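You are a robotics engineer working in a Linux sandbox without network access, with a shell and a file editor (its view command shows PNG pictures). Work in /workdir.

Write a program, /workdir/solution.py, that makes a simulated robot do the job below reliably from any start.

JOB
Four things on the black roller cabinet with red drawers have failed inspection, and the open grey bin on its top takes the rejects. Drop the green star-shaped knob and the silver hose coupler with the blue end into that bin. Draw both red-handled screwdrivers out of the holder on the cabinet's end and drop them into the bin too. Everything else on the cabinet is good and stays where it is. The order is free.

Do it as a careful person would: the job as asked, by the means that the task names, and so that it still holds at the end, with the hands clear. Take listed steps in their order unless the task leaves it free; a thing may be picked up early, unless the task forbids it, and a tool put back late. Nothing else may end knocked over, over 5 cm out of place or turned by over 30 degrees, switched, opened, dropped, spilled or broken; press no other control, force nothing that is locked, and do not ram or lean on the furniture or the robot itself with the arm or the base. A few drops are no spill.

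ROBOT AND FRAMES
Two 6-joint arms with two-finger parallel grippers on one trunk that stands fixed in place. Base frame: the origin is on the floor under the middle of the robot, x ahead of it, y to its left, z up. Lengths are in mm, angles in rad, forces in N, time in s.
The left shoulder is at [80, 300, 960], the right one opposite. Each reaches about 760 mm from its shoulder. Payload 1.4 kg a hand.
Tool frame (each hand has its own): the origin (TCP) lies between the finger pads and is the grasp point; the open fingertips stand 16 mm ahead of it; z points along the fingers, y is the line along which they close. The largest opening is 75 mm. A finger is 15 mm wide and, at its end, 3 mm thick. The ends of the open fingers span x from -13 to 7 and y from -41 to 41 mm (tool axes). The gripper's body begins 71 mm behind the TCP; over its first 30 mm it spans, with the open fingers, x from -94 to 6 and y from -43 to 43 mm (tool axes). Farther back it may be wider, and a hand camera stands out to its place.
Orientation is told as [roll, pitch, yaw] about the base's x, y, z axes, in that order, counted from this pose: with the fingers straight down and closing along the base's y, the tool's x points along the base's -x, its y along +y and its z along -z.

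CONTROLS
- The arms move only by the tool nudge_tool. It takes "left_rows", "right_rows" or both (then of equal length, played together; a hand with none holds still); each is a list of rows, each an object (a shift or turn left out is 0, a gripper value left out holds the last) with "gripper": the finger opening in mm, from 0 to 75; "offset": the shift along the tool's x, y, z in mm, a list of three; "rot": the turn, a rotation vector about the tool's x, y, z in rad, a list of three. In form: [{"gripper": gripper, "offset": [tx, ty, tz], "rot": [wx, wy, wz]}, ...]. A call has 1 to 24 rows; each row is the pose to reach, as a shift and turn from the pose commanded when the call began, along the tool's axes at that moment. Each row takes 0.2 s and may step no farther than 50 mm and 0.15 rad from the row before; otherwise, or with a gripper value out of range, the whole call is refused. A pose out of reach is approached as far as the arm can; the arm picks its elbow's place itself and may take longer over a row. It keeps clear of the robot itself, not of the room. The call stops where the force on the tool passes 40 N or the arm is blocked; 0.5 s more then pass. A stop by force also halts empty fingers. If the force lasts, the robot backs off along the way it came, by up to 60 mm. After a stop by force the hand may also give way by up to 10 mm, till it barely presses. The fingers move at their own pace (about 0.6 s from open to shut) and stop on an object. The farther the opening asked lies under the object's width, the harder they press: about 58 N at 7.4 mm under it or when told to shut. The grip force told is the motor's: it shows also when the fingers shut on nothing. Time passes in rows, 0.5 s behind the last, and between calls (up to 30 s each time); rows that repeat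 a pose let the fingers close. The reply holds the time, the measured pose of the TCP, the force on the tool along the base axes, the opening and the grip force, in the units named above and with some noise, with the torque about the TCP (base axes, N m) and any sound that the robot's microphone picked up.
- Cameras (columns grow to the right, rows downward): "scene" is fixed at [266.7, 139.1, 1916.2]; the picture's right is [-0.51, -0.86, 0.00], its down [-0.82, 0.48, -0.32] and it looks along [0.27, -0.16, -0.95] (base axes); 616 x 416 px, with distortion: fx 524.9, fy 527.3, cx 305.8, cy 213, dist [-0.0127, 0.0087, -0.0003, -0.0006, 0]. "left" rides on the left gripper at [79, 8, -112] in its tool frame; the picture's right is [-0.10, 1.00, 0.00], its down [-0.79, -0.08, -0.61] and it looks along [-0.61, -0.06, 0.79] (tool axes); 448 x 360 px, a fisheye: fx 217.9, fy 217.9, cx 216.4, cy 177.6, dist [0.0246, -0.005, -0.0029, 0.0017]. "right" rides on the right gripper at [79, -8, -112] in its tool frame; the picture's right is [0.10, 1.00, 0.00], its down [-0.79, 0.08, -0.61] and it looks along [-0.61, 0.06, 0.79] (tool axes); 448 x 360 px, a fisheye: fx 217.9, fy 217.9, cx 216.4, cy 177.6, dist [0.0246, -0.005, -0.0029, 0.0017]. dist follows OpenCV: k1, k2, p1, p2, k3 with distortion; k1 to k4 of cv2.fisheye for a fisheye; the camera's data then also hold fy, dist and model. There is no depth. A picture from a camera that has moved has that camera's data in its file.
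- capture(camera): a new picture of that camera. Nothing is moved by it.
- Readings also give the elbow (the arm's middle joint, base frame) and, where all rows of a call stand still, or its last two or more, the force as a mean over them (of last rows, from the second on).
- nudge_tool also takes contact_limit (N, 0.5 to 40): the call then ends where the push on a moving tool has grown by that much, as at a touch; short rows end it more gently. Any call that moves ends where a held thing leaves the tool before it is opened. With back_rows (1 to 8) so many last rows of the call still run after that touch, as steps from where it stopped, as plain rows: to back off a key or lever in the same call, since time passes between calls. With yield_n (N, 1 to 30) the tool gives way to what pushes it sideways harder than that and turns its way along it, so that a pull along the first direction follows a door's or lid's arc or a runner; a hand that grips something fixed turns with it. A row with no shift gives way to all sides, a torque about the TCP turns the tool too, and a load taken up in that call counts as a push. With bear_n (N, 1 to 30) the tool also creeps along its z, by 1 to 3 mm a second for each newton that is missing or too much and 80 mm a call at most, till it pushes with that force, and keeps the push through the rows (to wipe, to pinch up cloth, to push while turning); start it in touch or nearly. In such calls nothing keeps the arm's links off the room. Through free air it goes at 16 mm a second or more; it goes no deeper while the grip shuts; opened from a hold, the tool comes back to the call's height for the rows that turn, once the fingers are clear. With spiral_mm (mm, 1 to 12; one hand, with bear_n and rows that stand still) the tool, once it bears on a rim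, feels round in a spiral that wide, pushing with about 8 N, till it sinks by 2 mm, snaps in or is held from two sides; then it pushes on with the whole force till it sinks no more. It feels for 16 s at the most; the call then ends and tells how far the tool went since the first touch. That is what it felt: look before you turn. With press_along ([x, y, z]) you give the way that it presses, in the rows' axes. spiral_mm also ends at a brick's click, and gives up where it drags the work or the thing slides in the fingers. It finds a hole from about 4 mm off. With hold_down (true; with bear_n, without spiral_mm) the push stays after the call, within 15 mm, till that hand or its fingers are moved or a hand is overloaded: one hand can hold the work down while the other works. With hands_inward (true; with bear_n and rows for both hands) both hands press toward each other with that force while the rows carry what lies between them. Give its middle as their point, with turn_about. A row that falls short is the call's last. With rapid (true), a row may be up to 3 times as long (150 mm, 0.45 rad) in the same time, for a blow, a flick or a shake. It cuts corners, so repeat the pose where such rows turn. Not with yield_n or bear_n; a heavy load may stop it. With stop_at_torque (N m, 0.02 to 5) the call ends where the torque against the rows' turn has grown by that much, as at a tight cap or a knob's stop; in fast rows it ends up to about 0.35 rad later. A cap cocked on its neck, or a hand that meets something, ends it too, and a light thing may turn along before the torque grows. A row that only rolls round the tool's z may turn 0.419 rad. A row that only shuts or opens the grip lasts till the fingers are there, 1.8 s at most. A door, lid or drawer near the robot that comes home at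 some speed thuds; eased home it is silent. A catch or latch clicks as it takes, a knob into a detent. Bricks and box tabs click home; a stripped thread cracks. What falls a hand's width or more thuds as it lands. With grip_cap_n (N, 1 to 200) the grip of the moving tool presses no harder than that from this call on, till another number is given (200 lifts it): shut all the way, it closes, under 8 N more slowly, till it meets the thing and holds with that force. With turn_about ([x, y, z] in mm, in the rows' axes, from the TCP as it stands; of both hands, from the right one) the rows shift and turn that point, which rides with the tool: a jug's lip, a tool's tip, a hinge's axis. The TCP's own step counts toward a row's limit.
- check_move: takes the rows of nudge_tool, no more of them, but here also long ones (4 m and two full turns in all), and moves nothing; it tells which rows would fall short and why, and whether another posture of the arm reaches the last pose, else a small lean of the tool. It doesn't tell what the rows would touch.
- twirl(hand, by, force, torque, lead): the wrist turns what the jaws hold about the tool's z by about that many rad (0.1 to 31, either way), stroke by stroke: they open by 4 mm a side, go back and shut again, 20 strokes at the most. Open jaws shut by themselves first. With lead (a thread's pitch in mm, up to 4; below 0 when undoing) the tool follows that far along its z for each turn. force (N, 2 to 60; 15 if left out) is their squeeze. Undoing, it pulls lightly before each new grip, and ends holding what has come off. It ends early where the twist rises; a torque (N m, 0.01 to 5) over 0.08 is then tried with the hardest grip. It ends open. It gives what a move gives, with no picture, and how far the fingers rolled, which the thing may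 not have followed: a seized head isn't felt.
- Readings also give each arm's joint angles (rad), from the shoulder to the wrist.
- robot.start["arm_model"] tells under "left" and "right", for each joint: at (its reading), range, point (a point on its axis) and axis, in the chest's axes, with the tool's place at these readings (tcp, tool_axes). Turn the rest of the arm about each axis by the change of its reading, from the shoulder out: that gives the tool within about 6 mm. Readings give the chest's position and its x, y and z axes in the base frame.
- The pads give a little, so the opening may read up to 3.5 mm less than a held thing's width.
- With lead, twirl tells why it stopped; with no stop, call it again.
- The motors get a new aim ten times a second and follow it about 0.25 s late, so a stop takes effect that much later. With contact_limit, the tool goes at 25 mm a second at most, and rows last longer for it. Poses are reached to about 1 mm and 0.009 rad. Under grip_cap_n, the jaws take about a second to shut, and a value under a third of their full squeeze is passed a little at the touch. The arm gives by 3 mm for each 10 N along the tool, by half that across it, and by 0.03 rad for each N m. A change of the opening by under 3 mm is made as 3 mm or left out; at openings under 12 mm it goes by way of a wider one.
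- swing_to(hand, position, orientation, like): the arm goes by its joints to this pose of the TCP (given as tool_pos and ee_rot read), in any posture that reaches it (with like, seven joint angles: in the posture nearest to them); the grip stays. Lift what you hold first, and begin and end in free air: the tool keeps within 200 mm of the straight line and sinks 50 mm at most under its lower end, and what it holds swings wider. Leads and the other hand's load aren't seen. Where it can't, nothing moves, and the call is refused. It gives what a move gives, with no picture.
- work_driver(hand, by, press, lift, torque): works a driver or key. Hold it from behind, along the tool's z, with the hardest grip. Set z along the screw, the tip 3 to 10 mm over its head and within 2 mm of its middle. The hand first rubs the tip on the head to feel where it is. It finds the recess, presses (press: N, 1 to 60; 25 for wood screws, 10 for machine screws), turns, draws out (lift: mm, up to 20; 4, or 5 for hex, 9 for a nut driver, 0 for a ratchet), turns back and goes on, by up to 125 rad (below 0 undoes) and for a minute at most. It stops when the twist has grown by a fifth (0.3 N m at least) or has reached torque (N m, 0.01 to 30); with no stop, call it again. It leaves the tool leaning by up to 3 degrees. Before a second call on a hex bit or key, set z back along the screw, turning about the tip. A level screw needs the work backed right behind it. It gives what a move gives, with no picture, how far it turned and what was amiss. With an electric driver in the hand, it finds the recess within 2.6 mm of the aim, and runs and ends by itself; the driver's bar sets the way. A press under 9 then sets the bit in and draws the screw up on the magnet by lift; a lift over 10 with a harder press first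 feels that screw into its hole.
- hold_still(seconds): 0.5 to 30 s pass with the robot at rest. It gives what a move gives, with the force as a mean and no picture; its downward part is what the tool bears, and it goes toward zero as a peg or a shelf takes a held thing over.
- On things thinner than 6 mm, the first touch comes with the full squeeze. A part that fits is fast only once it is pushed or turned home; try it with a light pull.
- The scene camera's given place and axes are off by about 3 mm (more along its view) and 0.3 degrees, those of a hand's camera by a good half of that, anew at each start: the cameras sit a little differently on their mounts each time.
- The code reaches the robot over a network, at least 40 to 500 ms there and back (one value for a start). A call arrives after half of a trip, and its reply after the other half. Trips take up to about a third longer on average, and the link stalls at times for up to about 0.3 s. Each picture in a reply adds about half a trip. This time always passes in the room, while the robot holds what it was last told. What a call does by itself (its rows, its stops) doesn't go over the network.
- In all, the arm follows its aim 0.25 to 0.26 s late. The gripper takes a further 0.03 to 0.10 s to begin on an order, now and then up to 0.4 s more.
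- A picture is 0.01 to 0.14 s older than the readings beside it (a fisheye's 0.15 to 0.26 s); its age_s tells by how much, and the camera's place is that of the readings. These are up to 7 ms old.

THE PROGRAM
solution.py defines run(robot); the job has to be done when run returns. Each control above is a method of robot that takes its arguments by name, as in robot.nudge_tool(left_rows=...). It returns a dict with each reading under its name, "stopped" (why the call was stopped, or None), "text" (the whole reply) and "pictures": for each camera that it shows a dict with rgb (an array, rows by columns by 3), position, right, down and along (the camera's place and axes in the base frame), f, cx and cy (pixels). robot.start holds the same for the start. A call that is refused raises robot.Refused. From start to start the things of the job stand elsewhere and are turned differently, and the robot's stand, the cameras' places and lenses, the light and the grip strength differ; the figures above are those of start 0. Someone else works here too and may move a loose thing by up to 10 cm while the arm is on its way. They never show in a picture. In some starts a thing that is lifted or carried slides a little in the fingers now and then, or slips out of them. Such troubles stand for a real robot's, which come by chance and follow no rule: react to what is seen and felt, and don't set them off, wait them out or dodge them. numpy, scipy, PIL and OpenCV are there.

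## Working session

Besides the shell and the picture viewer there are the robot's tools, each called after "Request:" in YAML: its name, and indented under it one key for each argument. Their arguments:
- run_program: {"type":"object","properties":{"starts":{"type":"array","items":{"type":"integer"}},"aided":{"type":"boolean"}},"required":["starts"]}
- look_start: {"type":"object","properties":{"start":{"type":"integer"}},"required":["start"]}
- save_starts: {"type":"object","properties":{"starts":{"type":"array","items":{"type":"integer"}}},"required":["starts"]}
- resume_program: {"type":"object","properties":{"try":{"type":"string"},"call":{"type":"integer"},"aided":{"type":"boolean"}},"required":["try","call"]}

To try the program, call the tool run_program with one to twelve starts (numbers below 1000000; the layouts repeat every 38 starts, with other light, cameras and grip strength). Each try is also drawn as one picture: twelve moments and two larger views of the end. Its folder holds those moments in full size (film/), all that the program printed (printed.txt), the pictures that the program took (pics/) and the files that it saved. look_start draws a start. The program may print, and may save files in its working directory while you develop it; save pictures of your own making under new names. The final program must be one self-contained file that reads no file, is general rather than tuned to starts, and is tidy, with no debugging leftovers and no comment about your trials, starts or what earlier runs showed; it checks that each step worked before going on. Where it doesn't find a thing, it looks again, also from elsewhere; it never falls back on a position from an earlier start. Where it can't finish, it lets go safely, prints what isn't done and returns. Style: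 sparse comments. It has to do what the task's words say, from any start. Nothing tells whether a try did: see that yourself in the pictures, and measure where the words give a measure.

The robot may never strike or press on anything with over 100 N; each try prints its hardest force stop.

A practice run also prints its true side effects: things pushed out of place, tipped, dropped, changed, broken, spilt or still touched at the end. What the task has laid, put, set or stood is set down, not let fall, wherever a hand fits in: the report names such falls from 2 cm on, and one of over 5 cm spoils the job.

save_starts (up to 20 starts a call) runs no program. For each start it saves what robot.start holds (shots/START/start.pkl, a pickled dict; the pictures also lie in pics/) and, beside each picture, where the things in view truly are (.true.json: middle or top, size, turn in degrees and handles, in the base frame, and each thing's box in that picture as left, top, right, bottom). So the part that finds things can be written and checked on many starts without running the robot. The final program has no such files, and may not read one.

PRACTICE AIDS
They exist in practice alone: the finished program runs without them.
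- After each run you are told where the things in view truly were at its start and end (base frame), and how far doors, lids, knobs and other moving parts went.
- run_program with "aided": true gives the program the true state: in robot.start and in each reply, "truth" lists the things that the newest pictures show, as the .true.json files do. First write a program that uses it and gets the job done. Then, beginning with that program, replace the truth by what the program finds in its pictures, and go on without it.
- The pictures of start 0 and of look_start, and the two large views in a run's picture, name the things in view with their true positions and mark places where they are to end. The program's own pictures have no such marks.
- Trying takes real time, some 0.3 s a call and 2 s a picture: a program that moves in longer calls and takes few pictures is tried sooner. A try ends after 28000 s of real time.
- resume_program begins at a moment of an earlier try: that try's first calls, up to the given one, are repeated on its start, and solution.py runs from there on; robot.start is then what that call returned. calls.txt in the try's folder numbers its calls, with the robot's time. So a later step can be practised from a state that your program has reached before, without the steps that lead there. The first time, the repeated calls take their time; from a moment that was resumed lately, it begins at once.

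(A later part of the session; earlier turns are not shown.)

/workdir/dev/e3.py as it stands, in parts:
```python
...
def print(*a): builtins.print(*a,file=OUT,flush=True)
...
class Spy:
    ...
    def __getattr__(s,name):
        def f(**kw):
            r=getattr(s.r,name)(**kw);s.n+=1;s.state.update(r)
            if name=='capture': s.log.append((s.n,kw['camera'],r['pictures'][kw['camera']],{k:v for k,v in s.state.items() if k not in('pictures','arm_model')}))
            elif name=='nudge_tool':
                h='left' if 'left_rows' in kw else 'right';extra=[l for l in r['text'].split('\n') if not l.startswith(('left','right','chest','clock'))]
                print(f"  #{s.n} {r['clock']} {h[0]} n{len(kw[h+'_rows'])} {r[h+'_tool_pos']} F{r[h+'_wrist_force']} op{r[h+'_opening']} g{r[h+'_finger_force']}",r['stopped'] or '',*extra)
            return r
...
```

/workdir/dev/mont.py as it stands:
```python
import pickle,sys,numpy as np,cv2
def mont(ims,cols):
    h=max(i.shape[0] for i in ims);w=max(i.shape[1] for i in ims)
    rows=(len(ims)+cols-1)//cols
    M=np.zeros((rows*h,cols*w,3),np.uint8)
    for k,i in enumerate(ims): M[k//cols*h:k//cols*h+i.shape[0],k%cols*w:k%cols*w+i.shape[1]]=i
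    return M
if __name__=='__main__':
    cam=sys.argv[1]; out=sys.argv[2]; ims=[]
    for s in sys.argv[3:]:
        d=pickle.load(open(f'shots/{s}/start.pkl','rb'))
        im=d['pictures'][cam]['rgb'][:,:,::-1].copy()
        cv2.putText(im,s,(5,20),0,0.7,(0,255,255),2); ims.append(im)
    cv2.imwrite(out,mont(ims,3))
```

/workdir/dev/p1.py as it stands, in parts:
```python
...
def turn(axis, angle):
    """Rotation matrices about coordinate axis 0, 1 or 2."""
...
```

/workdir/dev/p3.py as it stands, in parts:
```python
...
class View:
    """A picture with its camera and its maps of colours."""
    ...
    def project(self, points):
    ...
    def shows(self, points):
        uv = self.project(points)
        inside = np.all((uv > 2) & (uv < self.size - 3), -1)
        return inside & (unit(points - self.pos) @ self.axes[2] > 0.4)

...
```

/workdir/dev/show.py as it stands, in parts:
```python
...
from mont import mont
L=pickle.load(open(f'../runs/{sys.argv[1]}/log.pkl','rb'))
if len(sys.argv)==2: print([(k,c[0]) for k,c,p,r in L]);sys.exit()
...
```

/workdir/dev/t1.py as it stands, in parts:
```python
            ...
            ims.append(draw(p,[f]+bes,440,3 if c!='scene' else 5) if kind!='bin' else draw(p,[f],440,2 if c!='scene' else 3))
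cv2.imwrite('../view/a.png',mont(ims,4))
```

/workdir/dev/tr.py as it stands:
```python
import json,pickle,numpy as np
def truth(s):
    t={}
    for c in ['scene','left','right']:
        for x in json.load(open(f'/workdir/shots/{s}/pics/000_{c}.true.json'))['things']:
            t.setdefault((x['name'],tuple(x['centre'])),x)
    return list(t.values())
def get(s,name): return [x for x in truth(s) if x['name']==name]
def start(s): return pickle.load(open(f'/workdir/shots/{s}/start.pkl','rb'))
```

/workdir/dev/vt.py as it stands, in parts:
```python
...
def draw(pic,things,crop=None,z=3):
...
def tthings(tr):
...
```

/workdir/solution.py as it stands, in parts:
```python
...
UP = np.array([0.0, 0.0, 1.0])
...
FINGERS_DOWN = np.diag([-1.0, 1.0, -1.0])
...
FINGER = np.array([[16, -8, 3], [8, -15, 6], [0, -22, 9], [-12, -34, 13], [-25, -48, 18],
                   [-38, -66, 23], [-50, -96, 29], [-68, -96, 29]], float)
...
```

```bash
cd /workdir/dev && cat > t3.py <<'E'
from vt import *
L=pickle.load(open(f'../runs/{sys.argv[1]}/log.pkl','rb'))
ims=[]
for k,c,p,r in L:
    if str(k) in sys.argv[2:]:
        T=tthings(r['truth'])
        for t in T:
            if t.kind=='knob': t.rot=t.rot@turn(2,np.pi/7)
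        v=View(p);T=[t for t in T if v.shows(t.pos+(950*UP if t.kind=='bin' else 0))]
        im=draw(p,T,None,2)[:520];cv2.putText(im,f'{k} {c}',(5,20),0,.6,(0,255,255),2);ims.append(im)
        if c!='scene':
            pos=np.array(r[c+'_tool_pos']);rot=Rotation.from_euler('xyz',r[c+'_ee_rot']).as_matrix()@FINGERS_DOWN
            print(k,(v.pos-pos)@rot,(v.axes@rot).round(3).tolist(),p['age_s'],p['f'],p['fy'],p['cx'],p['cy'],p['dist'].tolist())
cv2.imwrite('../view/a.png',mont(ims,2))
E
python3 t3.py 006_start27 7 10 13 68 75 114; sed -n 1,12p ../runs/006_start27/trace.txt
```

```text
7 [  78.2    7.9 -112.1] [[-0.097, 0.995, 0.001], [-0.787, -0.076, -0.612], [-0.609, -0.06, 0.791]] 0.222 217.9 217.9 216.4 177.6 [0.0246, -0.005, -0.0029, 0.0017]
10 [  78.9   -6.8 -113.1] [[0.1, 0.995, -0.0], [-0.786, 0.079, -0.613], [-0.61, 0.061, 0.79]] 0.169 217.9 217.9 216.4 177.6 [0.0246, -0.005, -0.0029, 0.0017]
13 [  77.9    8.1 -112.5] [[-0.096, 0.995, 0.001], [-0.787, -0.076, -0.612], [-0.609, -0.06, 0.791]] 0.206 217.9 217.9 216.4 177.6 [0.0246, -0.005, -0.0029, 0.0017]
68 [  79.    -6.9 -112.9] [[0.098, 0.995, 0.0], [-0.786, 0.077, -0.613], [-0.61, 0.06, 0.79]] 0.188 217.9 217.9 216.4 177.6 [0.0246, -0.005, -0.0029, 0.0017]
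75 [  78.9   -6.4 -112.9] [[0.098, 0.995, 0.001], [-0.786, 0.079, -0.613], [-0.61, 0.059, 0.79]] 0.184 217.9 217.9 216.4 177.6 [0.0246, -0.005, -0.0029, 0.0017]
114 [  78.2    8.3 -112. ] [[-0.097, 0.995, -0.001], [-0.785, -0.077, -0.614], [-0.611, -0.059, 0.789]] 0.212 217.9 217.9 216.4 177.6 [0.0246, -0.005, -0.0029, 0.0017]
  #1 1.9 l n6 [396.9, 303.6, 969.5] F[-0.9, 0.1, -2.6] op75.0 g0.0 
  #2 5.1 l n12 [294.1, 443.5, 1127.7] F[3.0, 0.2, 4.3] op75.0 g0.0 
  #3 7.1 r n6 [306.2, -302.7, 969.8] F[-0.2, -1.1, -3.3] op75.0 g0.0 
  #4 10.3 r n12 [294.7, -441.1, 1123.0] F[0.8, 1.3, -4.2] op75.0 g0.0 
screwdriver [494.0, 210.0, 910.0] 153.0 90 [800.0, 1020.0] off_bin 188
screwdriver [519.0, 235.0, 910.0] 153.0 90 [800.0, 1020.0] off_bin 188
star knob [490.0, 103.0, 910.0] -69.0 0 [900.0, 920.0] off_bin 115
quick coupler [421.0, -18.0, 932.0] 165.0 0 [900.0, 964.0] off_bin 78
  #6 15.6 l n19 [442.6, 178.2, 1108.4] F[2.1, 0.7, 1.5] op75.0 g0.0 
  #8 20.8 l n19 [294.6, 441.7, 1128.5] F[-0.3, 0.1, 0.4] op75.0 g0.0 
  #9 25.2 r n17 [430.7, -67.6, 1085.8] F[-4.4, -1.8, -2.6] op75.0 g0.0 
  #11 30.1 r n17 [294.7, -442.7, 1127.5] F[1.8, 0.7, 1.5] op75.0 g0.1 
```

View /workdir/view/a.png

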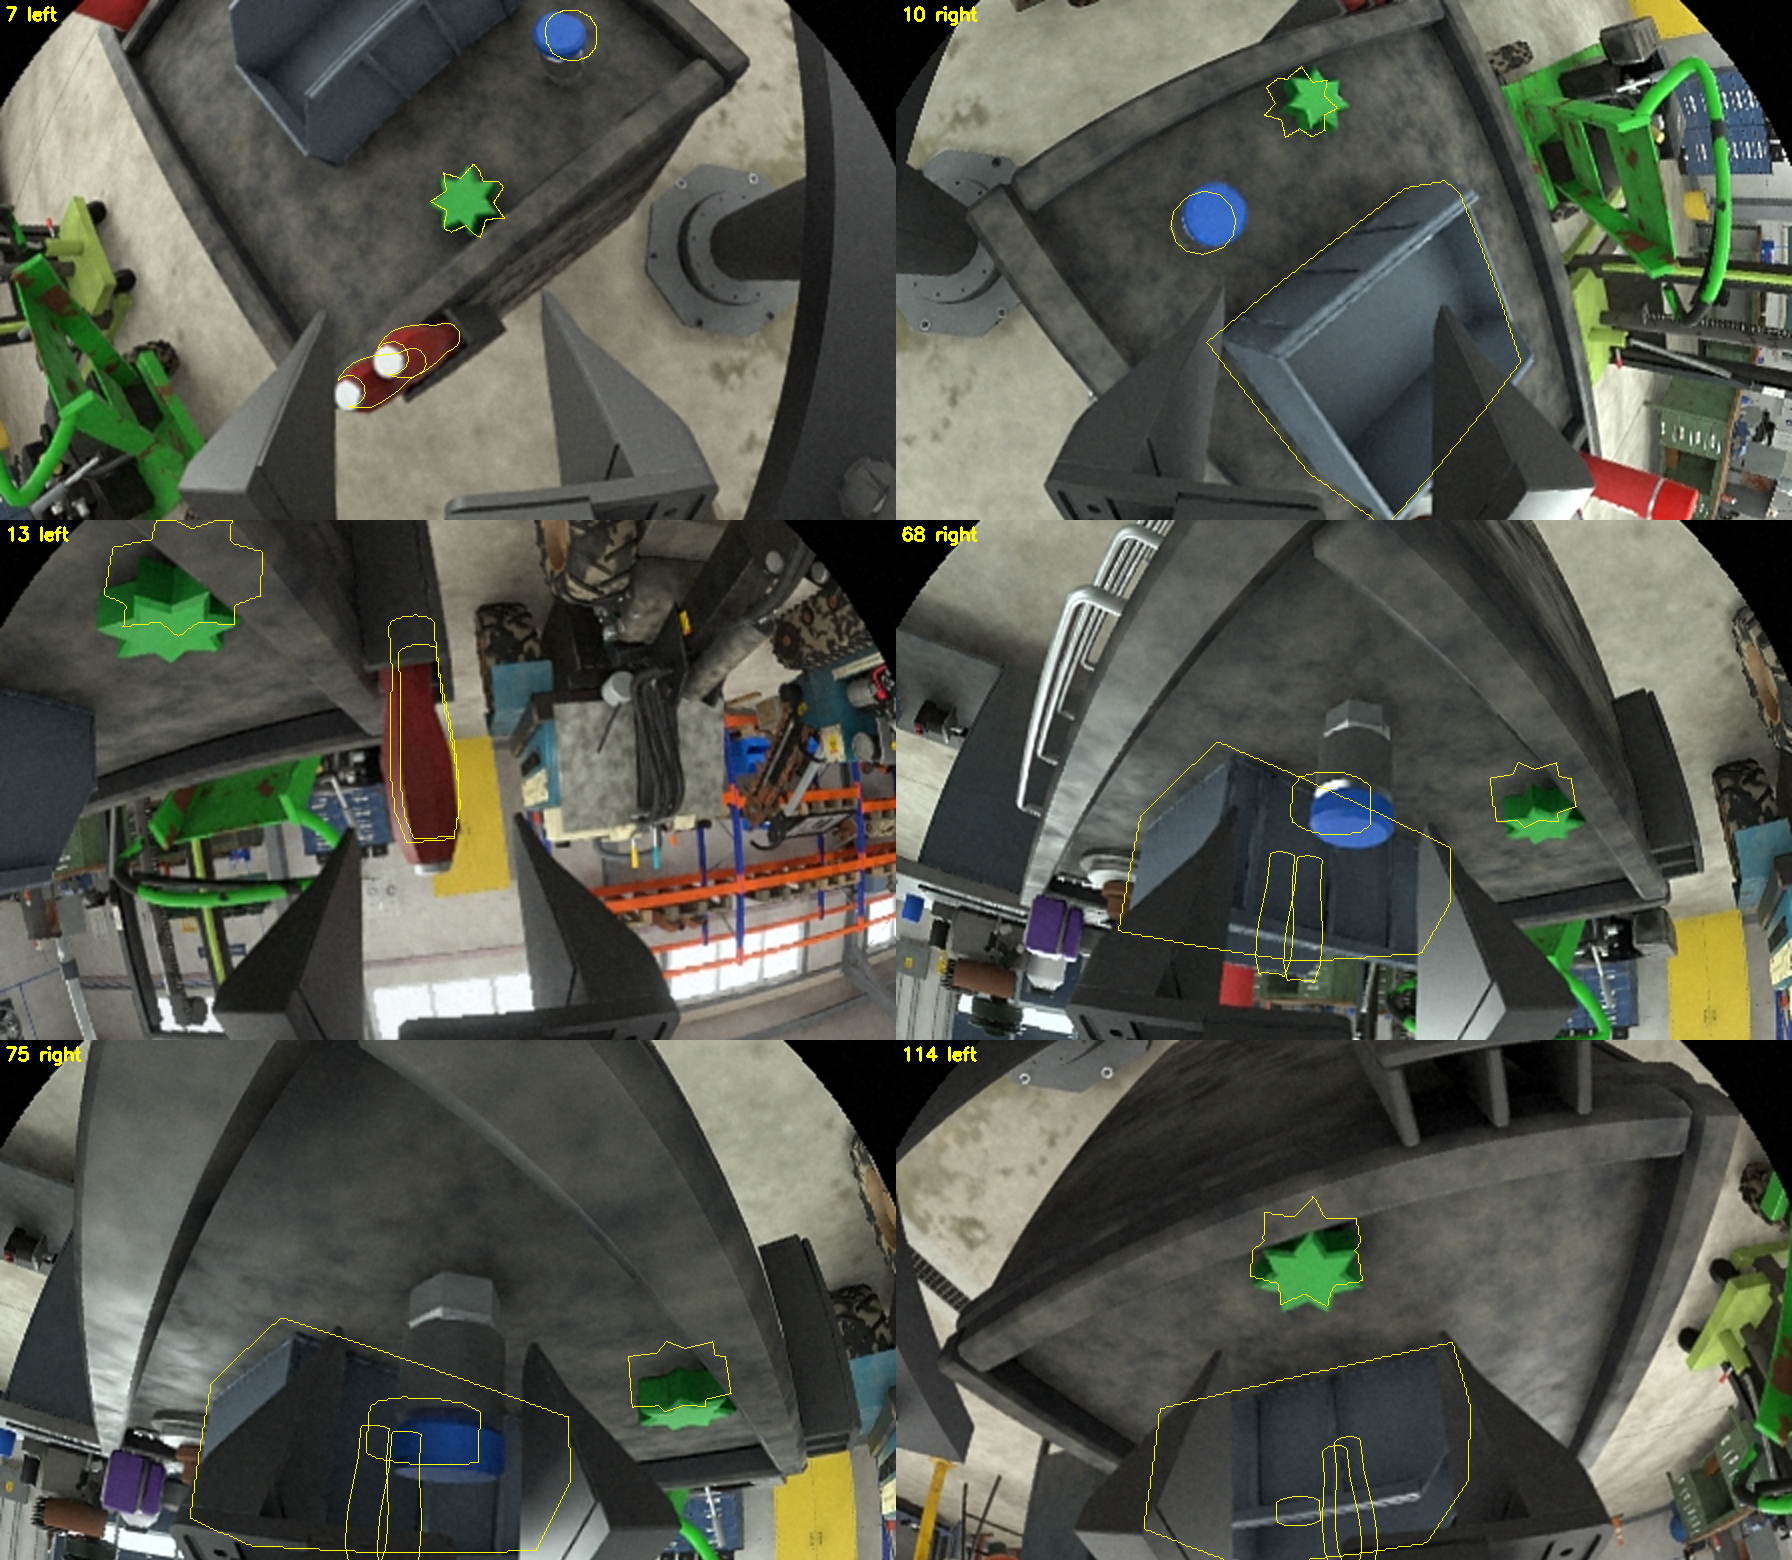

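```bash
cd /workdir/dev && cat > t4.py <<'E'
from vt import *
for run in ['005_start0','006_start4','006_start16','006_start21','006_start27']:
  L=pickle.load(open(f'../runs/{run}/log.pkl','rb'));print(run)
  for k,c,p,r in L:
    if c=='scene' or not 10<r[c+'_opening']<60 or r[c+'_finger_force']<20: continue
    pos=np.array(r[c+'_tool_pos']);rot=Rotation.from_euler('xyz',r[c+'_ee_rot']).as_matrix()@FINGERS_DOWN
    T=[t for t in tthings(r['truth']) if t.kind!='bin']
    t=min(T,key=lambda t:np.linalg.norm(t.raw['centre']-pos))
    print('  ',k,c,t.kind,'in tool',(t.raw['centre']-pos)@rot,'base',t.raw['centre']-pos,'tcp',pos,'F',r[c+'_wrist_force'])
E
python3 t4.py; cat ../runs/006_start27/pics/*left*.json | head -30; ls ../runs/006_start27/pics | head
```

```text
005_start0
   23 left screwdriver in tool [62.2  0.1 33.7] base [  3.5   3.6 -70.6] tcp [560.5 207.4 980.6] F [-2.3, 2.1, -0.7]
   26 left screwdriver in tool [61.3 -1.2 33.6] base [  6.8   1.8 -69.6] tcp [ 561.2  207.2 1146.6] F [-8.7, 6.4, -8.8]
   29 left screwdriver in tool [63.  -4.  34.7] base [-14.1 -50.8 -49.1] tcp [ 588.1   53.8 1160.1] F [4.9, -1.9, 1.9]
   34 left screwdriver in tool [61.   0.5 32.7] base [ -9.5 -46.7 -50.2] tcp [ 649.5  -35.3 1053.2] F [-2.6, 1.1, -0.4]
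   51 left screwdriver in tool [58.   0.9 39.8] base [ -2.    0.7 -70.3] tcp [590.  235.3 980.3] F [-4.1, 1.1, 0.3]
   54 left screwdriver in tool [55.3 -0.5 40.6] base [  0.8  -0.4 -68.6] tcp [ 590.2  234.4 1136.6] F [-10.3, 4.1, -9.9]
   57 left screwdriver in tool [60.4 -1.5 42. ] base [-13.7 -47.  -54.9] tcp [ 606.7   56.  1158.9] F [-14.0, 1.1, -6.0]
   62 left screwdriver in tool [61.2  0.5 41.1] base [-13.3 -45.6 -56.3] tcp [ 634.3   -6.4 1080.3] F [3.8, -0.8, -0.9]
   103 right coupler in tool [ 1.7 -2.6  5. ] base [ 0.6 -3.  -5. ] tcp [482.4 -48.  937. ] F [1.2, 1.9, 2.3]
   106 right coupler in tool [ 0.7 -2.9  5.5] base [ 1.5 -3.6 -4.9] tcp [ 465.5  -39.4 1015.9] F [-7.6, -7.3, -8.0]
   109 right coupler in tool [ 1.9 -1.7  2.9] base [ 0.5 -0.6 -3.8] tcp [ 566.5  -98.4 1062.8] F [-5.5, -1.8, -3.3]
   114 right coupler in tool [ 2.3 -2.8  3.1] base [ 0.4 -1.5 -4.5] tcp [604.6 -85.5 975.5] F [-10.5, -4.0, -4.6]
   132 left knob in tool [-0.7  5.1  8.1] base [ 6.2  1.9 -7.1] tcp [530.8  74.1 917.1] F [2.5, -0.7, 0.3]
   135 left knob in tool [-2.3  3.2  7.4] base [ 6.2 -0.4 -5.6] tcp [ 519.8   81.4 1004.6] F [-4.1, 2.5, -1.8]
   138 left knob in tool [-1.2  2.9  7.4] base [ 7.4 -1.7 -2.6] tcp [ 564.6  -49.3 1075.6] F [-5.6, 4.7, -2.3]
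   143 left knob in tool [1.  2.7 7.8] base [ 6.7 -1.4 -4.7] tcp [601.3 -81.6 995.7] F [4.9, -2.9, 0.5]
006_start4
   19 left screwdriver in tool [66.9  0.9 25.5] base [  0.6  -3.3 -71.5] tcp [301.4  36.3 981.5] F [-1.5, 1.9, 1.7]
   22 left screwdriver in tool [66.6 -1.4 27.5] base [ -1.2  -5.6 -71.8] tcp [ 302.2   38.6 1137.8] F [0.9, -0.7, 1.1]
   25 left screwdriver in tool [64.6 -9.8 29. ] base [ 48.7  39.4 -34.4] tcp [ 486.3  -22.4 1083.4] F [-8.9, 7.5, -6.9]
   30 left screwdriver in tool [ 65.6 -10.2  29.7] base [ 50.7  39.9 -33.6] tcp [491.3 -25.9 978.6] F [-0.6, 0.8, -3.0]
   45 right screwdriver in tool [51.9  3.4 47.1] base [ -3.    0.2 -70.1] tcp [303.   -2.2 980.1] F [0.2, -0.4, 1.8]
   48 right screwdriver in tool [51.9  6.4 47.7] base [ -6.1   0.  -70.5] tcp [ 302.1   -4.  1136.5] F [-5.7, -1.7, -7.3]
   51 right screwdriver in tool [53.2 -2.7 34.9] base [ 57.6 -19.8 -18.6] tcp [ 489.4   10.8 1095.6] F [-5.7, -5.1, -7.3]
   56 right screwdriver in tool [54.7 -3.6 34.9] base [ 59.9 -19.6 -15.9] tcp [490.1  13.6 994.9] F [4.8, 3.6, 0.2]
   71 right coupler in tool [-1.2  4.   8. ] base [ 3.1  4.4 -7.2] tcp [ 434.9 -232.4  939.2] F [-1.1, 1.0, 0.5]
   74 right coupler in tool [-0.6  2.9  7.7] base [ 2.6  3.2 -7.2] tcp [ 427.4 -233.2 1013.2] F [-2.5, -0.6, -5.8]
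   77 right coupler in tool [-4.4  5.6  9.5] base [-3.4 10.4 -4.5] tcp [ 480.4  -47.4 1058.5] F [0.7, 0.0, 0.4]
   82 right coupler in tool [-5.7  4.8  9.4] base [-2.9 11.2 -3.2] tcp [493.9 -10.2 983.2] F [-0.2, -0.4, 0.0]
   96 right knob in tool [-1.8  3.2 10.6] base [  4.2   2.3 -10.2] tcp [ 389.8 -162.3  920.2] F [-0.5, 0.8, 2.2]
   99 right knob in tool [-1.1  1.8 10.7] base [  3.3   1.1 -10.4] tcp [ 386.7 -161.1  996.4] F [2.3, 0.6, -1.3]
   102 right knob in tool [-10.6   3.8  11.9] base [-0.9 16.3 -1.8] tcp [ 493.9   -9.3 1054.8] F [-2.5, -0.9, -2.0]
   107 right knob in tool [-10.6   3.8  11.6] base [-1.3 16.1 -1.3] tcp [493.3 -13.1 972.3] F [5.4, 2.3, 1.7]
006_start16
   22 right screwdriver in tool [64.7  1.6 34.5] base [  3.2   4.3 -73.1] tcp [490.8 135.7 983.1] F [1.3, 2.0, 2.4]
   25 right screwdriver in tool [63.8  2.3 36.9] base [  4.3   6.6 -73.3] tcp [ 485.7  129.4 1145.3] F [-5.8, -6.3, -6.9]
   28 right screwdriver in tool [65.2 -1.4 34.8] base [ 27.8  59.2 -34.4] tcp [ 563.2 -193.2 1109.4] F [7.9, 2.3, 4.7]
   33 right screwdriver in tool [62.9 -0.7 34.9] base [ 29.7  56.2 -33.7] tcp [ 567.3 -192.2 1000.7] F [1.7, -0.3, -0.5]
   47 right screwdriver in tool [70.6  1.8 12.4] base [ -3.    0.  -71.6] tcp [521.  165.  981.6] F [-3.1, -4.1, 0.2]
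   50 right screwdriver in tool [71.1  1.1 13.9] base [ -1.6   0.4 -72.4] tcp [ 516.6  159.6 1142.4] F [-3.1, -3.9, -4.8]
   53 right screwdriver in tool [72.3 -1.8 11.6] base [ 23.7  63.3 -28.1] tcp [ 565.3 -194.3 1104.1] F [-0.7, 0.2, -2.5]
   58 right screwdriver in tool [70.  -1.1 13.4] base [ 26.2  59.8 -28.7] tcp [ 569.8 -195.8  992.7] F [5.8, 2.2, 0.6]
   75 right coupler in tool [-1.6  1.8  7.2] base [ 4.7 -0.2 -6. ] tcp [383.3 -76.8 938. ] F [3.7, 3.5, 4.2]
   78 right coupler in tool [-1.6  2.1  7.6] base [ 5.   0.  -6.3] tcp [ 375.   -70.  1016.3] F [-1.4, -2.2, -3.8]
   81 right coupler in tool [-1.4  1.2  5.2] base [ 4.7 -1.1 -2.7] tcp [ 541.3 -133.9 1053.7] F [-11.0, -5.9, -9.4]
   86 right coupler in tool [-1.8  1.6  5.1] base [ 5.2 -0.9 -2.1] tcp [ 580.8 -146.1  990.1] F [-0.6, 0.5, 0.6]
   103 left knob in tool [-1.2 -1.8  8.4] base [ 2.4 -4.3 -7.1] tcp [488.6  35.3 917.1] F [5.0, -3.1, 1.1]
   106 left knob in tool [-2.  -3.7  7.8] base [ 1.5 -6.1 -6.3] tcp [477.5  43.1 997.3] F [-0.6, 0.9, -2.4]
   109 left knob in tool [-2.5 -4.7  8.9] base [ 3.2 -9.5 -2.4] tcp [ 513.8 -133.5 1068.4] F [6.8, -5.6, 4.2]
   114 left knob in tool [-0.9 -5.6  7.6] base [ 1.2 -8.9 -3. ] tcp [ 543.8 -165.1  991. ] F [-5.4, 6.2, -2.3]
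006_start21
   19 right screwdriver in tool [68.2  5.9 33.1] base [ -1.2   6.3 -75.8] tcp [494.2 133.7 985.8] F [-4.4, -3.2, 0.6]
   22 right screwdriver in tool [68.7 13.  38.2] base [ -3.3  13.6 -78.4] tcp [ 485.3  131.4 1142.4] F [-5.9, -6.9, -5.8]
   25 right screwdriver in tool [68.1  6.  36.2] base [ 18.4 -63.  -41. ] tcp [ 556.6  -67.  1119. ] F [1.0, 1.2, 1.9]
   30 right screwdriver in tool [69.5  6.3 36.3] base [ 17.  -66.5 -38.5] tcp [561.  -71.5 999.5] F [4.1, 3.7, 0.1]
   44 right screwdriver in tool [69.4  3.2 11.8] base [ -3.6   0.7 -70.4] tcp [522.6 162.3 980.4] F [-5.1, -5.4, 0.9]
   47 right screwdriver in tool [70.4  6.5 16. ] base [ -3.1   6.2 -72.2] tcp [ 516.1  159.8 1144.2] F [6.1, 5.8, 3.1]
   50 right screwdriver in tool [67.1 -1.2 13.3] base [ 16.2 -60.2 -28.2] tcp [ 561.8  -74.8 1118.2] F [6.2, 4.2, 3.2]
   55 right screwdriver in tool [69.4 -1.6 13.8] base [ 16.6 -63.5 -26.6] tcp [568.4 -73.5 993.6] F [4.7, 3.1, -0.9]
   75 left knob in tool [ 4.   4.4 10.7] base [  5.3   0.  -11. ] tcp [531.7  36.  921. ] F [-2.4, 2.2, 2.2]
   104 left knob in tool [ 2.9  0.9 10.8] base [  3.   -1.  -10.8] tcp [524.   44.  920.8] F [-0.4, -0.1, 2.6]
   107 left knob in tool [ 3.6 -0.1 11.4] base [  2.   -1.4 -11.7] tcp [511.   55.4 990.7] F [9.7, -4.5, 2.9]
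   110 left knob in tool [ 5.6  4.1 11.7] base [  6.   -2.9 -11.9] tcp [ 511.   -54.1 1053.9] F [2.5, 0.3, -0.3]
   115 left knob in tool [ 6.2  3.  12.4] base [  5.8  -4.4 -12.2] tcp [544.2 -82.6 980.2] F [-8.8, 6.1, -1.7]
   129 right coupler in tool [14.8  4.7 14. ] base [  3.5   4.1 -20.2] tcp [354.5 -94.1 952.2] F [-1.4, 0.1, 0.2]
   132 right coupler in tool [15.7  5.6 16.4] base [  4.8   4.7 -22.4] tcp [ 326.2  -86.7 1019.4] F [0.7, -2.3, -5.7]
   135 right coupler in tool [ 9.1  4.1 16.3] base [  3.3   5.  -18.1] tcp [ 568.7 -158.  1071.1] F [-9.0, -2.0, -5.9]
   140 right coupler in tool [ 8.8  2.8 15.4] base [  3.8   4.  -17.1] tcp [ 604.2 -148.  1000.1] F [0.2, 0.0, 1.2]
006_start27
   19 left screwdriver in tool [59.8  0.9 41.2] base [  2.8   5.  -72.4] tcp [491.2 206.  982.4] F [1.6, -1.6, 2.7]
   22 left screwdriver in tool [59.1  0.8 41. ] base [  4.5   3.2 -71.7] tcp [ 486.5  206.8 1142.7] F [-7.0, 8.1, -9.7]
   26 left screwdriver in tool [57.5 -3.  43.2] base [ 53.3  12.7 -46.6] tcp [ 522.7  -27.7 1143.6] F [-2.1, 0.6, -1.4]
   31 left screwdriver in tool [58.9 -4.  44.1] base [ 53.5  12.4 -49.1] tcp [ 553.5  -78.4 1025.1] F [-3.7, 3.3, -2.4]
   49 left screwdriver in tool [51.7  1.5 46.7] base [ -0.3   1.1 -69.7] tcp [519.3 233.9 979.7] F [3.7, -0.7, 2.1]
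   52 left screwdriver in tool [50.5  2.3 46.7] base [  0.5   2.  -68.8] tcp [ 515.5  234.  1138.8] F [-5.4, 2.3, -7.8]
   55 left screwdriver in tool [52.6 -2.6 50.3] base [ 51.8  14.4 -49.2] tcp [ 565.2  -75.4 1154.2] F [4.6, -5.6, 2.6]
   60 left screwdriver in tool [52.4 -0.7 49.1] base [ 50.9  15.8 -48.1] tcp [ 568.1  -78.8 1042.1] F [-2.9, 1.8, 1.6]
   77 right coupler in tool [ 2.1 -5.2  5.7] base [ 0.8 -5.4 -5.9] tcp [419.2 -16.6 937.9] F [1.4, 1.7, 0.7]
   95 right coupler in tool [-6.4 -5.6 12.3] base [10.8 -8.2 -6.3] tcp [450.2  33.2 923.3] F [2.6, 4.9, 4.7]
   98 right coupler in tool [-6.9 -7.  14.5] base [ 12.2 -10.   -7.7] tcp [ 433.8   38.  1001.7] F [3.9, 4.2, -0.1]
   101 right coupler in tool [-3.   0.5  9.6] base [ 3.1  8.2 -5. ] tcp [ 545.9 -117.2 1061. ] F [-10.0, -2.4, -7.4]
   106 right coupler in tool [ 0.9 -2.6 10.2] base [ 5.5  5.  -7.5] tcp [563.5 -85.  985.5] F [4.0, 0.0, -0.2]
   123 left knob in tool [-0.7  3.1  9.4] base [ 4.7 -1.5 -8.6] tcp [488.3 106.5 918.6] F [1.8, -0.3, 1.0]
   126 left knob in tool [-2.3  0.9  9. ] base [ 3.7 -3.9 -7.6] tcp [ 480.3  114.9 1001.6] F [-12.6, 4.5, -6.8]
   129 left knob in tool [ 0.7  4.7 11.1] base [10.1 -1.9 -6.3] tcp [ 556.9  -76.1 1064.3] F [-4.4, 3.1, -1.1]
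   134 left knob in tool [ 2.5  4.8 11. ] base [ 9.6 -1.2 -7.6] tcp [561.4 -78.8 997.6] F [8.0, -5.6, 2.9]
{"position": [318.9, 310.4, 997.6], "right": [0.0967, 0.9953, 0.005], "down": [0.7849, -0.0794, 0.6145], "along": [0.6121, -0.0555, -0.7889], "f": 217.9, "cx": 216.4, "cy": 177.6, "fy": 217.9, "dist": [0.0246, -0.005, -0.0029, 0.0017], "model": "fisheye", "age_s": 0.231}{"position": [402.0, 156.9, 1237.4], "right": [-0.9404, -0.1266, -0.3157], "down": [-0.1822, 0.9713, 0.1532], "along": [0.2872, 0.2016, -0.9364], "f": 217.9, "cx": 216.4, "cy": 177.6, "fy": 217.9, "dist": [0.0246, -0.005, -0.0029, 0.0017], "model": "fisheye", "age_s": 0.222}{"position": [345.3, 78.0, 1006.5], "right": [-0.6682, 0.7387, 0.0885], "down": [-0.0302, -0.1457, 0.9889], "along": [0.7434, 0.6581, 0.1197], "f": 217.9, "cx": 216.4, "cy": 177.6, "fy": 217.9, "dist": [0.0246, -0.005, -0.0029, 0.0017], "model": "fisheye", "age_s": 0.206}{"position": [388.4, 115.7, 972.4], "right": [-0.6702, 0.7374, 0.0841], "down": [-0.0399, -0.1489, 0.988], "along": [0.7412, 0.6588, 0.1292], "f": 217.9, "cx": 216.4, "cy": 177.6, "fy": 217.9, "dist": [0.0246, -0.005, -0.0029, 0.0017], "model": "fisheye", "age_s": 0.216}{"position": [388.2, 116.2, 971.1], "right": [-0.6647, 0.7415, 0.0908], "down": [-0.0363, -0.1534, 0.9875], "along": [0.7462, 0.6531, 0.1289], "f": 217.9, "cx": 216.4, "cy": 177.6, "fy": 217.9, "dist": [0.0246, -0.005, -0.0029, 0.0017], "model": "fisheye", "age_s": 0.207}{"position": [384.5, 116.3, 1132.2], "right": [-0.6681, 0.7418, 0.0582], "down": [-0.0564, -0.1285, 0.9901], "along": [0.7419, 0.6581, 0.1276], "f": 217.9, "cx": 216.4, "cy": 177.6, "fy": 217.9, "dist": [0.0246, -0.005, -0.0029, 0.0017], "model": "fisheye", "age_s": 0.206}{"position": [530.7, 98.9, 1195.7], "right": [0.5711, -0.3384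, 0.7479], "down": [-0.8153, -0.1276, 0.5648], "along": [-0.0957, -0.9323, -0.3487], "f": 217.9, "cx": 216.4, "cy": 177.6, "fy": 217.9, "dist": [0.0246, -0.005, -0.0029, 0.0017], "model": "fisheye", "age_s": 0.206}{"position": [565.2, 47.6, 1077.8], "right": [0.5749, -0.3545, 0.7375], "down": [-0.8092, -0.1127, 0.5767], "along": [-0.1213, -0.9283, -0.3516], "f": 217.9, "cx": 216.4, "cy": 177.6, "fy": 217.9, "dist": [0.0246, -0.005, -0.0029, 0.0017], "model": "fisheye", "age_s": 0.218}{"position": [567.3, 46.2, 1080.3], "right": [0.5622, -0.3425, 0.7528], "down": [-0.8191, -0.1046, 0.5641], "along": [-0.1143, -0.9337, -0.3394], "f": 217.9, "cx": 216.4, "cy": 177.6, "fy": 217.9, "dist": [0.0246, -0.005, -0.0029, 0.0017], "model": "fisheye", "age_s": 0.217}{"position": [347.5, 161.1, 1048.6], "right": [-0.3941, 0.9175, 0.054], "down": [0.0749, -0.0265, 0.9969], "along": [0.916, 0.3969, -0.0582], "f": 217.9, "cx": 216.4, "cy": 177.6, "fy": 217.9, "dist": [0.0246, -0.005, -0.0029, 0.0017], "model": "fisheye", "age_s": 0.213}{"position": [394.3, 179.7, 996.3], "right": [-0.3928, 0.9172, 0.0667], "down": [0.0941, -0.0321, 0.995], "along": [0.9148, 0.3971, -0.0738], "f": 217.9, "cx": 216.4, "cy": 177.6, "fy": 217.9, "dist": [0.0246, -0.005, -0.0029, 0.0017], "model": "fisheye", "age_s": 0.224}{"position": [394.8, 179.6, 996.4], "right": [-0.3947, 0.9165, 0.065], "down": [0.0931, -0.0305, 0.9952], "along": [0.9141, 0.3988, -0.0733], "f": 217.9, "cx": 216.4, "cy": 177.6, "fy": 217.9, "dist": [0.0246, -0.005, -0.0029, 0.0017], "model": "fisheye", "age_s": 0.216}{"position": [390.7, 180.3, 1154.8], "right": [-0.3928, 0.9177, 0.0585], "down": [0.0854, -0.027, 0.996], "along": [0.9156, 0.3962, -0.0677], "f": 217.9, "cx": 216.4, "cy": 177.6, "fy": 217.9, "dist": [0.0246, -0.005, -0.0029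, 0.0017], "model": "fisheye", "age_s": 0.219}{"position": [472.0, 16.6, 1113.3], "right": [0.3312, 0.6388, 0.6944], "down": [-0.685, -0.3435, 0.6425], "along": [0.649, -0.6884, 0.3238], "f": 217.9, "cx": 216.4, "cy": 177.6, "fy": 217.9, "dist": [0.0246, -0.005, -0.0029, 0.0017], "model": "fisheye", "age_s": 0.231}{"position": [473.9, 12.5, 1002.1], "right": [0.3306, 0.6495, 0.6848], "down": [-0.679, -0.3402, 0.6505], "along": [0.6555, -0.68, 0.3286], "f": 217.9, "cx": 216.4, "cy": 177.6, "fy": 217.9, "dist": [0.0246, -0.005, -0.0029, 0.0017], "model": "fisheye", "age_s": 0.236}{"position": [475.1, 10.1, 1004.2], "right": [0.3219, 0.6594, 0.6794], "down": [-0.6887, -0.3293, 0.6459], "along": [0.6497, -0.6758, 0.3481], "f": 217.9, "cx": 216.4, "cy": 177.6, "fy": 217.9, "dist": [0.0246, -0.005, -0.0029, 0.0017], "model": "fisheye", "age_s": 0.208}{"position": [174.7, 379.0, 1150.3], "right": [-0.4654, 0.8828, 0.0627], "down": [0.061, -0.0386, 0.9974], "along": [0.883, 0.4681, -0.0359], "f": 217.9, "cx": 216.4, "cy": 177.6, "fy": 217.9, "dist": [0.0246, -0.005, -0.0029, 0.0017], "model": "fisheye", "age_s": 0.217}{"position": [421.4, 223.7, 1076.4], "right": [0.8724, 0.4834, 0.072], "down": [0.2008, -0.4891, 0.8488], "along": [0.4454, -0.7261, -0.5238], "f": 217.9, "cx": 216.4, "cy": 177.6, "fy": 217.9, "dist": [0.0246, -0.005, -0.0029, 0.0017], "model": "fisheye", "age_s": 0.212}{"position": [432.6, 203.6, 997.4], "right": [0.8759, 0.4812, 0.0342], "down": [0.2324, -0.4829, 0.8443], "along": [0.4228, -0.7316, -0.5348], "f": 217.9, "cx": 216.4, "cy": 177.6, "fy": 217.9, "dist": [0.0246, -0.005, -0.0029, 0.0017], "model": "fisheye", "age_s": 0.217}{"position": [432.8, 204.0, 997.4], "right": [0.8776, 0.4781, 0.0334], "down": [0.2308, -0.4826, 0.8448], "along": [0.42, -0.7337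, -0.5341], "f": 217.9, "cx": 216.4, "cy": 177.6, "fy": 217.9, "dist": [0.0246, -0.005, -0.0029, 0.0017], "model": "fisheye", "age_s": 0.209}{"position": [424.0, 212.4, 1080.3], "right": [0.8766, 0.4795, 0.0406], "down": [0.2227, -0.4789, 0.8492], "along": [0.4266, -0.7353, -0.5266], "f": 217.9, "cx": 216.4, "cy": 177.6, "fy": 217.9, "dist": [0.0246, -0.005, -0.0029, 0.0017], "model": "fisheye", "age_s": 0.233}{"position": [455.2, 13.0, 1055.0], "right": [0.648, 0.7572, 0.0826], "down": [-0.1482, 0.0189, 0.9887], "along": [0.7471, -0.653, 0.1246], "f": 217.9, "cx": 216.4, "cy": 177.6, "fy": 217.9, "dist": [0.0246, -0.005, -0.0029, 0.0017], "model": "fisheye", "age_s": 0.207}{"position": [457.3, 9.3, 984.1], "right": [0.6353, 0.7678, 0.0838], "down": [-0.1643, 0.0283, 0.986], "along": [0.7547, -0.6401, 0.1442], "f": 217.9, "cx": 216.4, "cy": 177.6, "fy": 217.9, "dist": [0.0246, -0.005, -0.0029, 0.0017], "model": "fisheye", "age_s": 0.214}{"position": [457.4, 9.5, 984.1], "right": [0.6348, 0.7683, 0.0829], "down": [-0.1636, 0.0287, 0.9861], "along": [0.7552, -0.6395, 0.1439], "f": 217.9, "cx": 216.4, "cy": 177.6, "fy": 217.9, "dist": [0.0246, -0.005, -0.0029, 0.0017], "model": "fisheye", "age_s": 0.224}000_left.json
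000_left.png
000_right.json
000_right.png
000_scene.json
000_scene.png
007_scene.json
007_scene.png
009_left.json
009_left.png
```

```bash
cd /workdir/dev && cat > t5.py <<'E'
from vt import *
ims=[]
for s in (0,4,5,9,16,21,27,30):
  st=start(s)
  for c in ('left','right'):
    p=st['pictures'][c];v=View(p)
    pos=np.array(st[c+'_tool_pos']);rot=Rotation.from_euler('xyz',st[c+'_ee_rot']).as_matrix()@FINGERS_DOWN
    z=3;im=cv2.resize(p['rgb'][:,:,::-1],None,fx=z,fy=z,interpolation=cv2.INTER_CUBIC)
    for side in(-1,1):
        for zz,low,th in FINGER:
            for x,y in((6,37.5),(6,37.5+th),(low,37.5)):
                u=(v.project(pos+rot@[x,side*y,zz])+.5)*z-.5;cv2.circle(im,tuple(np.rint(u).astype(int).tolist()),2,(0,255,255),-1)
    im=im[130*z:200*z,140*z:295*z].copy();cv2.putText(im,f'{s} {c}',(5,20),0,.6,(0,255,255),2);ims.append(im)
    print(s,c,p['f'],p['cx'],p['cy'],p['dist'].tolist(),(v.pos-pos)@rot)
cv2.imwrite('../view/a.png',mont(ims,4))
E
python3 t5.py
```

```text
0 left 217.9 216.4 177.6 [0.0246, -0.005, -0.0029, 0.0017] [  78.2    8.1 -112.3]
0 right 217.9 216.4 177.6 [0.0246, -0.005, -0.0029, 0.0017] [  78.9   -6.8 -112.8]
4 left 217.9 216.4 177.6 [0.0246, -0.005, -0.0029, 0.0017] [  78.3    8.2 -112.1]
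4 right 217.9 216.4 177.6 [0.0246, -0.005, -0.0029, 0.0017] [  78.5   -7.  -112.8]
5 left 217.9 216.4 177.6 [0.0246, -0.005, -0.0029, 0.0017] [  78.3    8.4 -112. ]
5 right 217.9 216.4 177.6 [0.0246, -0.005, -0.0029, 0.0017] [  79.1   -6.6 -112.7]
9 left 217.9 216.4 177.6 [0.0246, -0.005, -0.0029, 0.0017] [  78.3    8.2 -112.2]
9 right 217.9 216.4 177.6 [0.0246, -0.005, -0.0029, 0.0017] [  78.9   -7.  -113.1]
16 left 217.9 216.4 177.6 [0.0246, -0.005, -0.0029, 0.0017] [  78.2    7.9 -112.4]
16 right 217.9 216.4 177.6 [0.0246, -0.005, -0.0029, 0.0017] [  79.2   -6.7 -112.7]
21 left 217.9 216.4 177.6 [0.0246, -0.005, -0.0029, 0.0017] [  78.6    8.1 -112.1]
21 right 217.9 216.4 177.6 [0.0246, -0.005, -0.0029, 0.0017] [  79.2   -6.4 -112.7]
27 left 217.9 216.4 177.6 [0.0246, -0.005, -0.0029, 0.0017] [  78.2    8.3 -112.3]
27 right 217.9 216.4 177.6 [0.0246, -0.005, -0.0029, 0.0017] [  78.7   -6.8 -112.8]
30 left 217.9 216.4 177.6 [0.0246, -0.005, -0.0029, 0.0017] [  78.4    8.5 -112. ]
30 right 217.9 216.4 177.6 [0.0246, -0.005, -0.0029, 0.0017] [  79.1   -6.4 -112.6]
```

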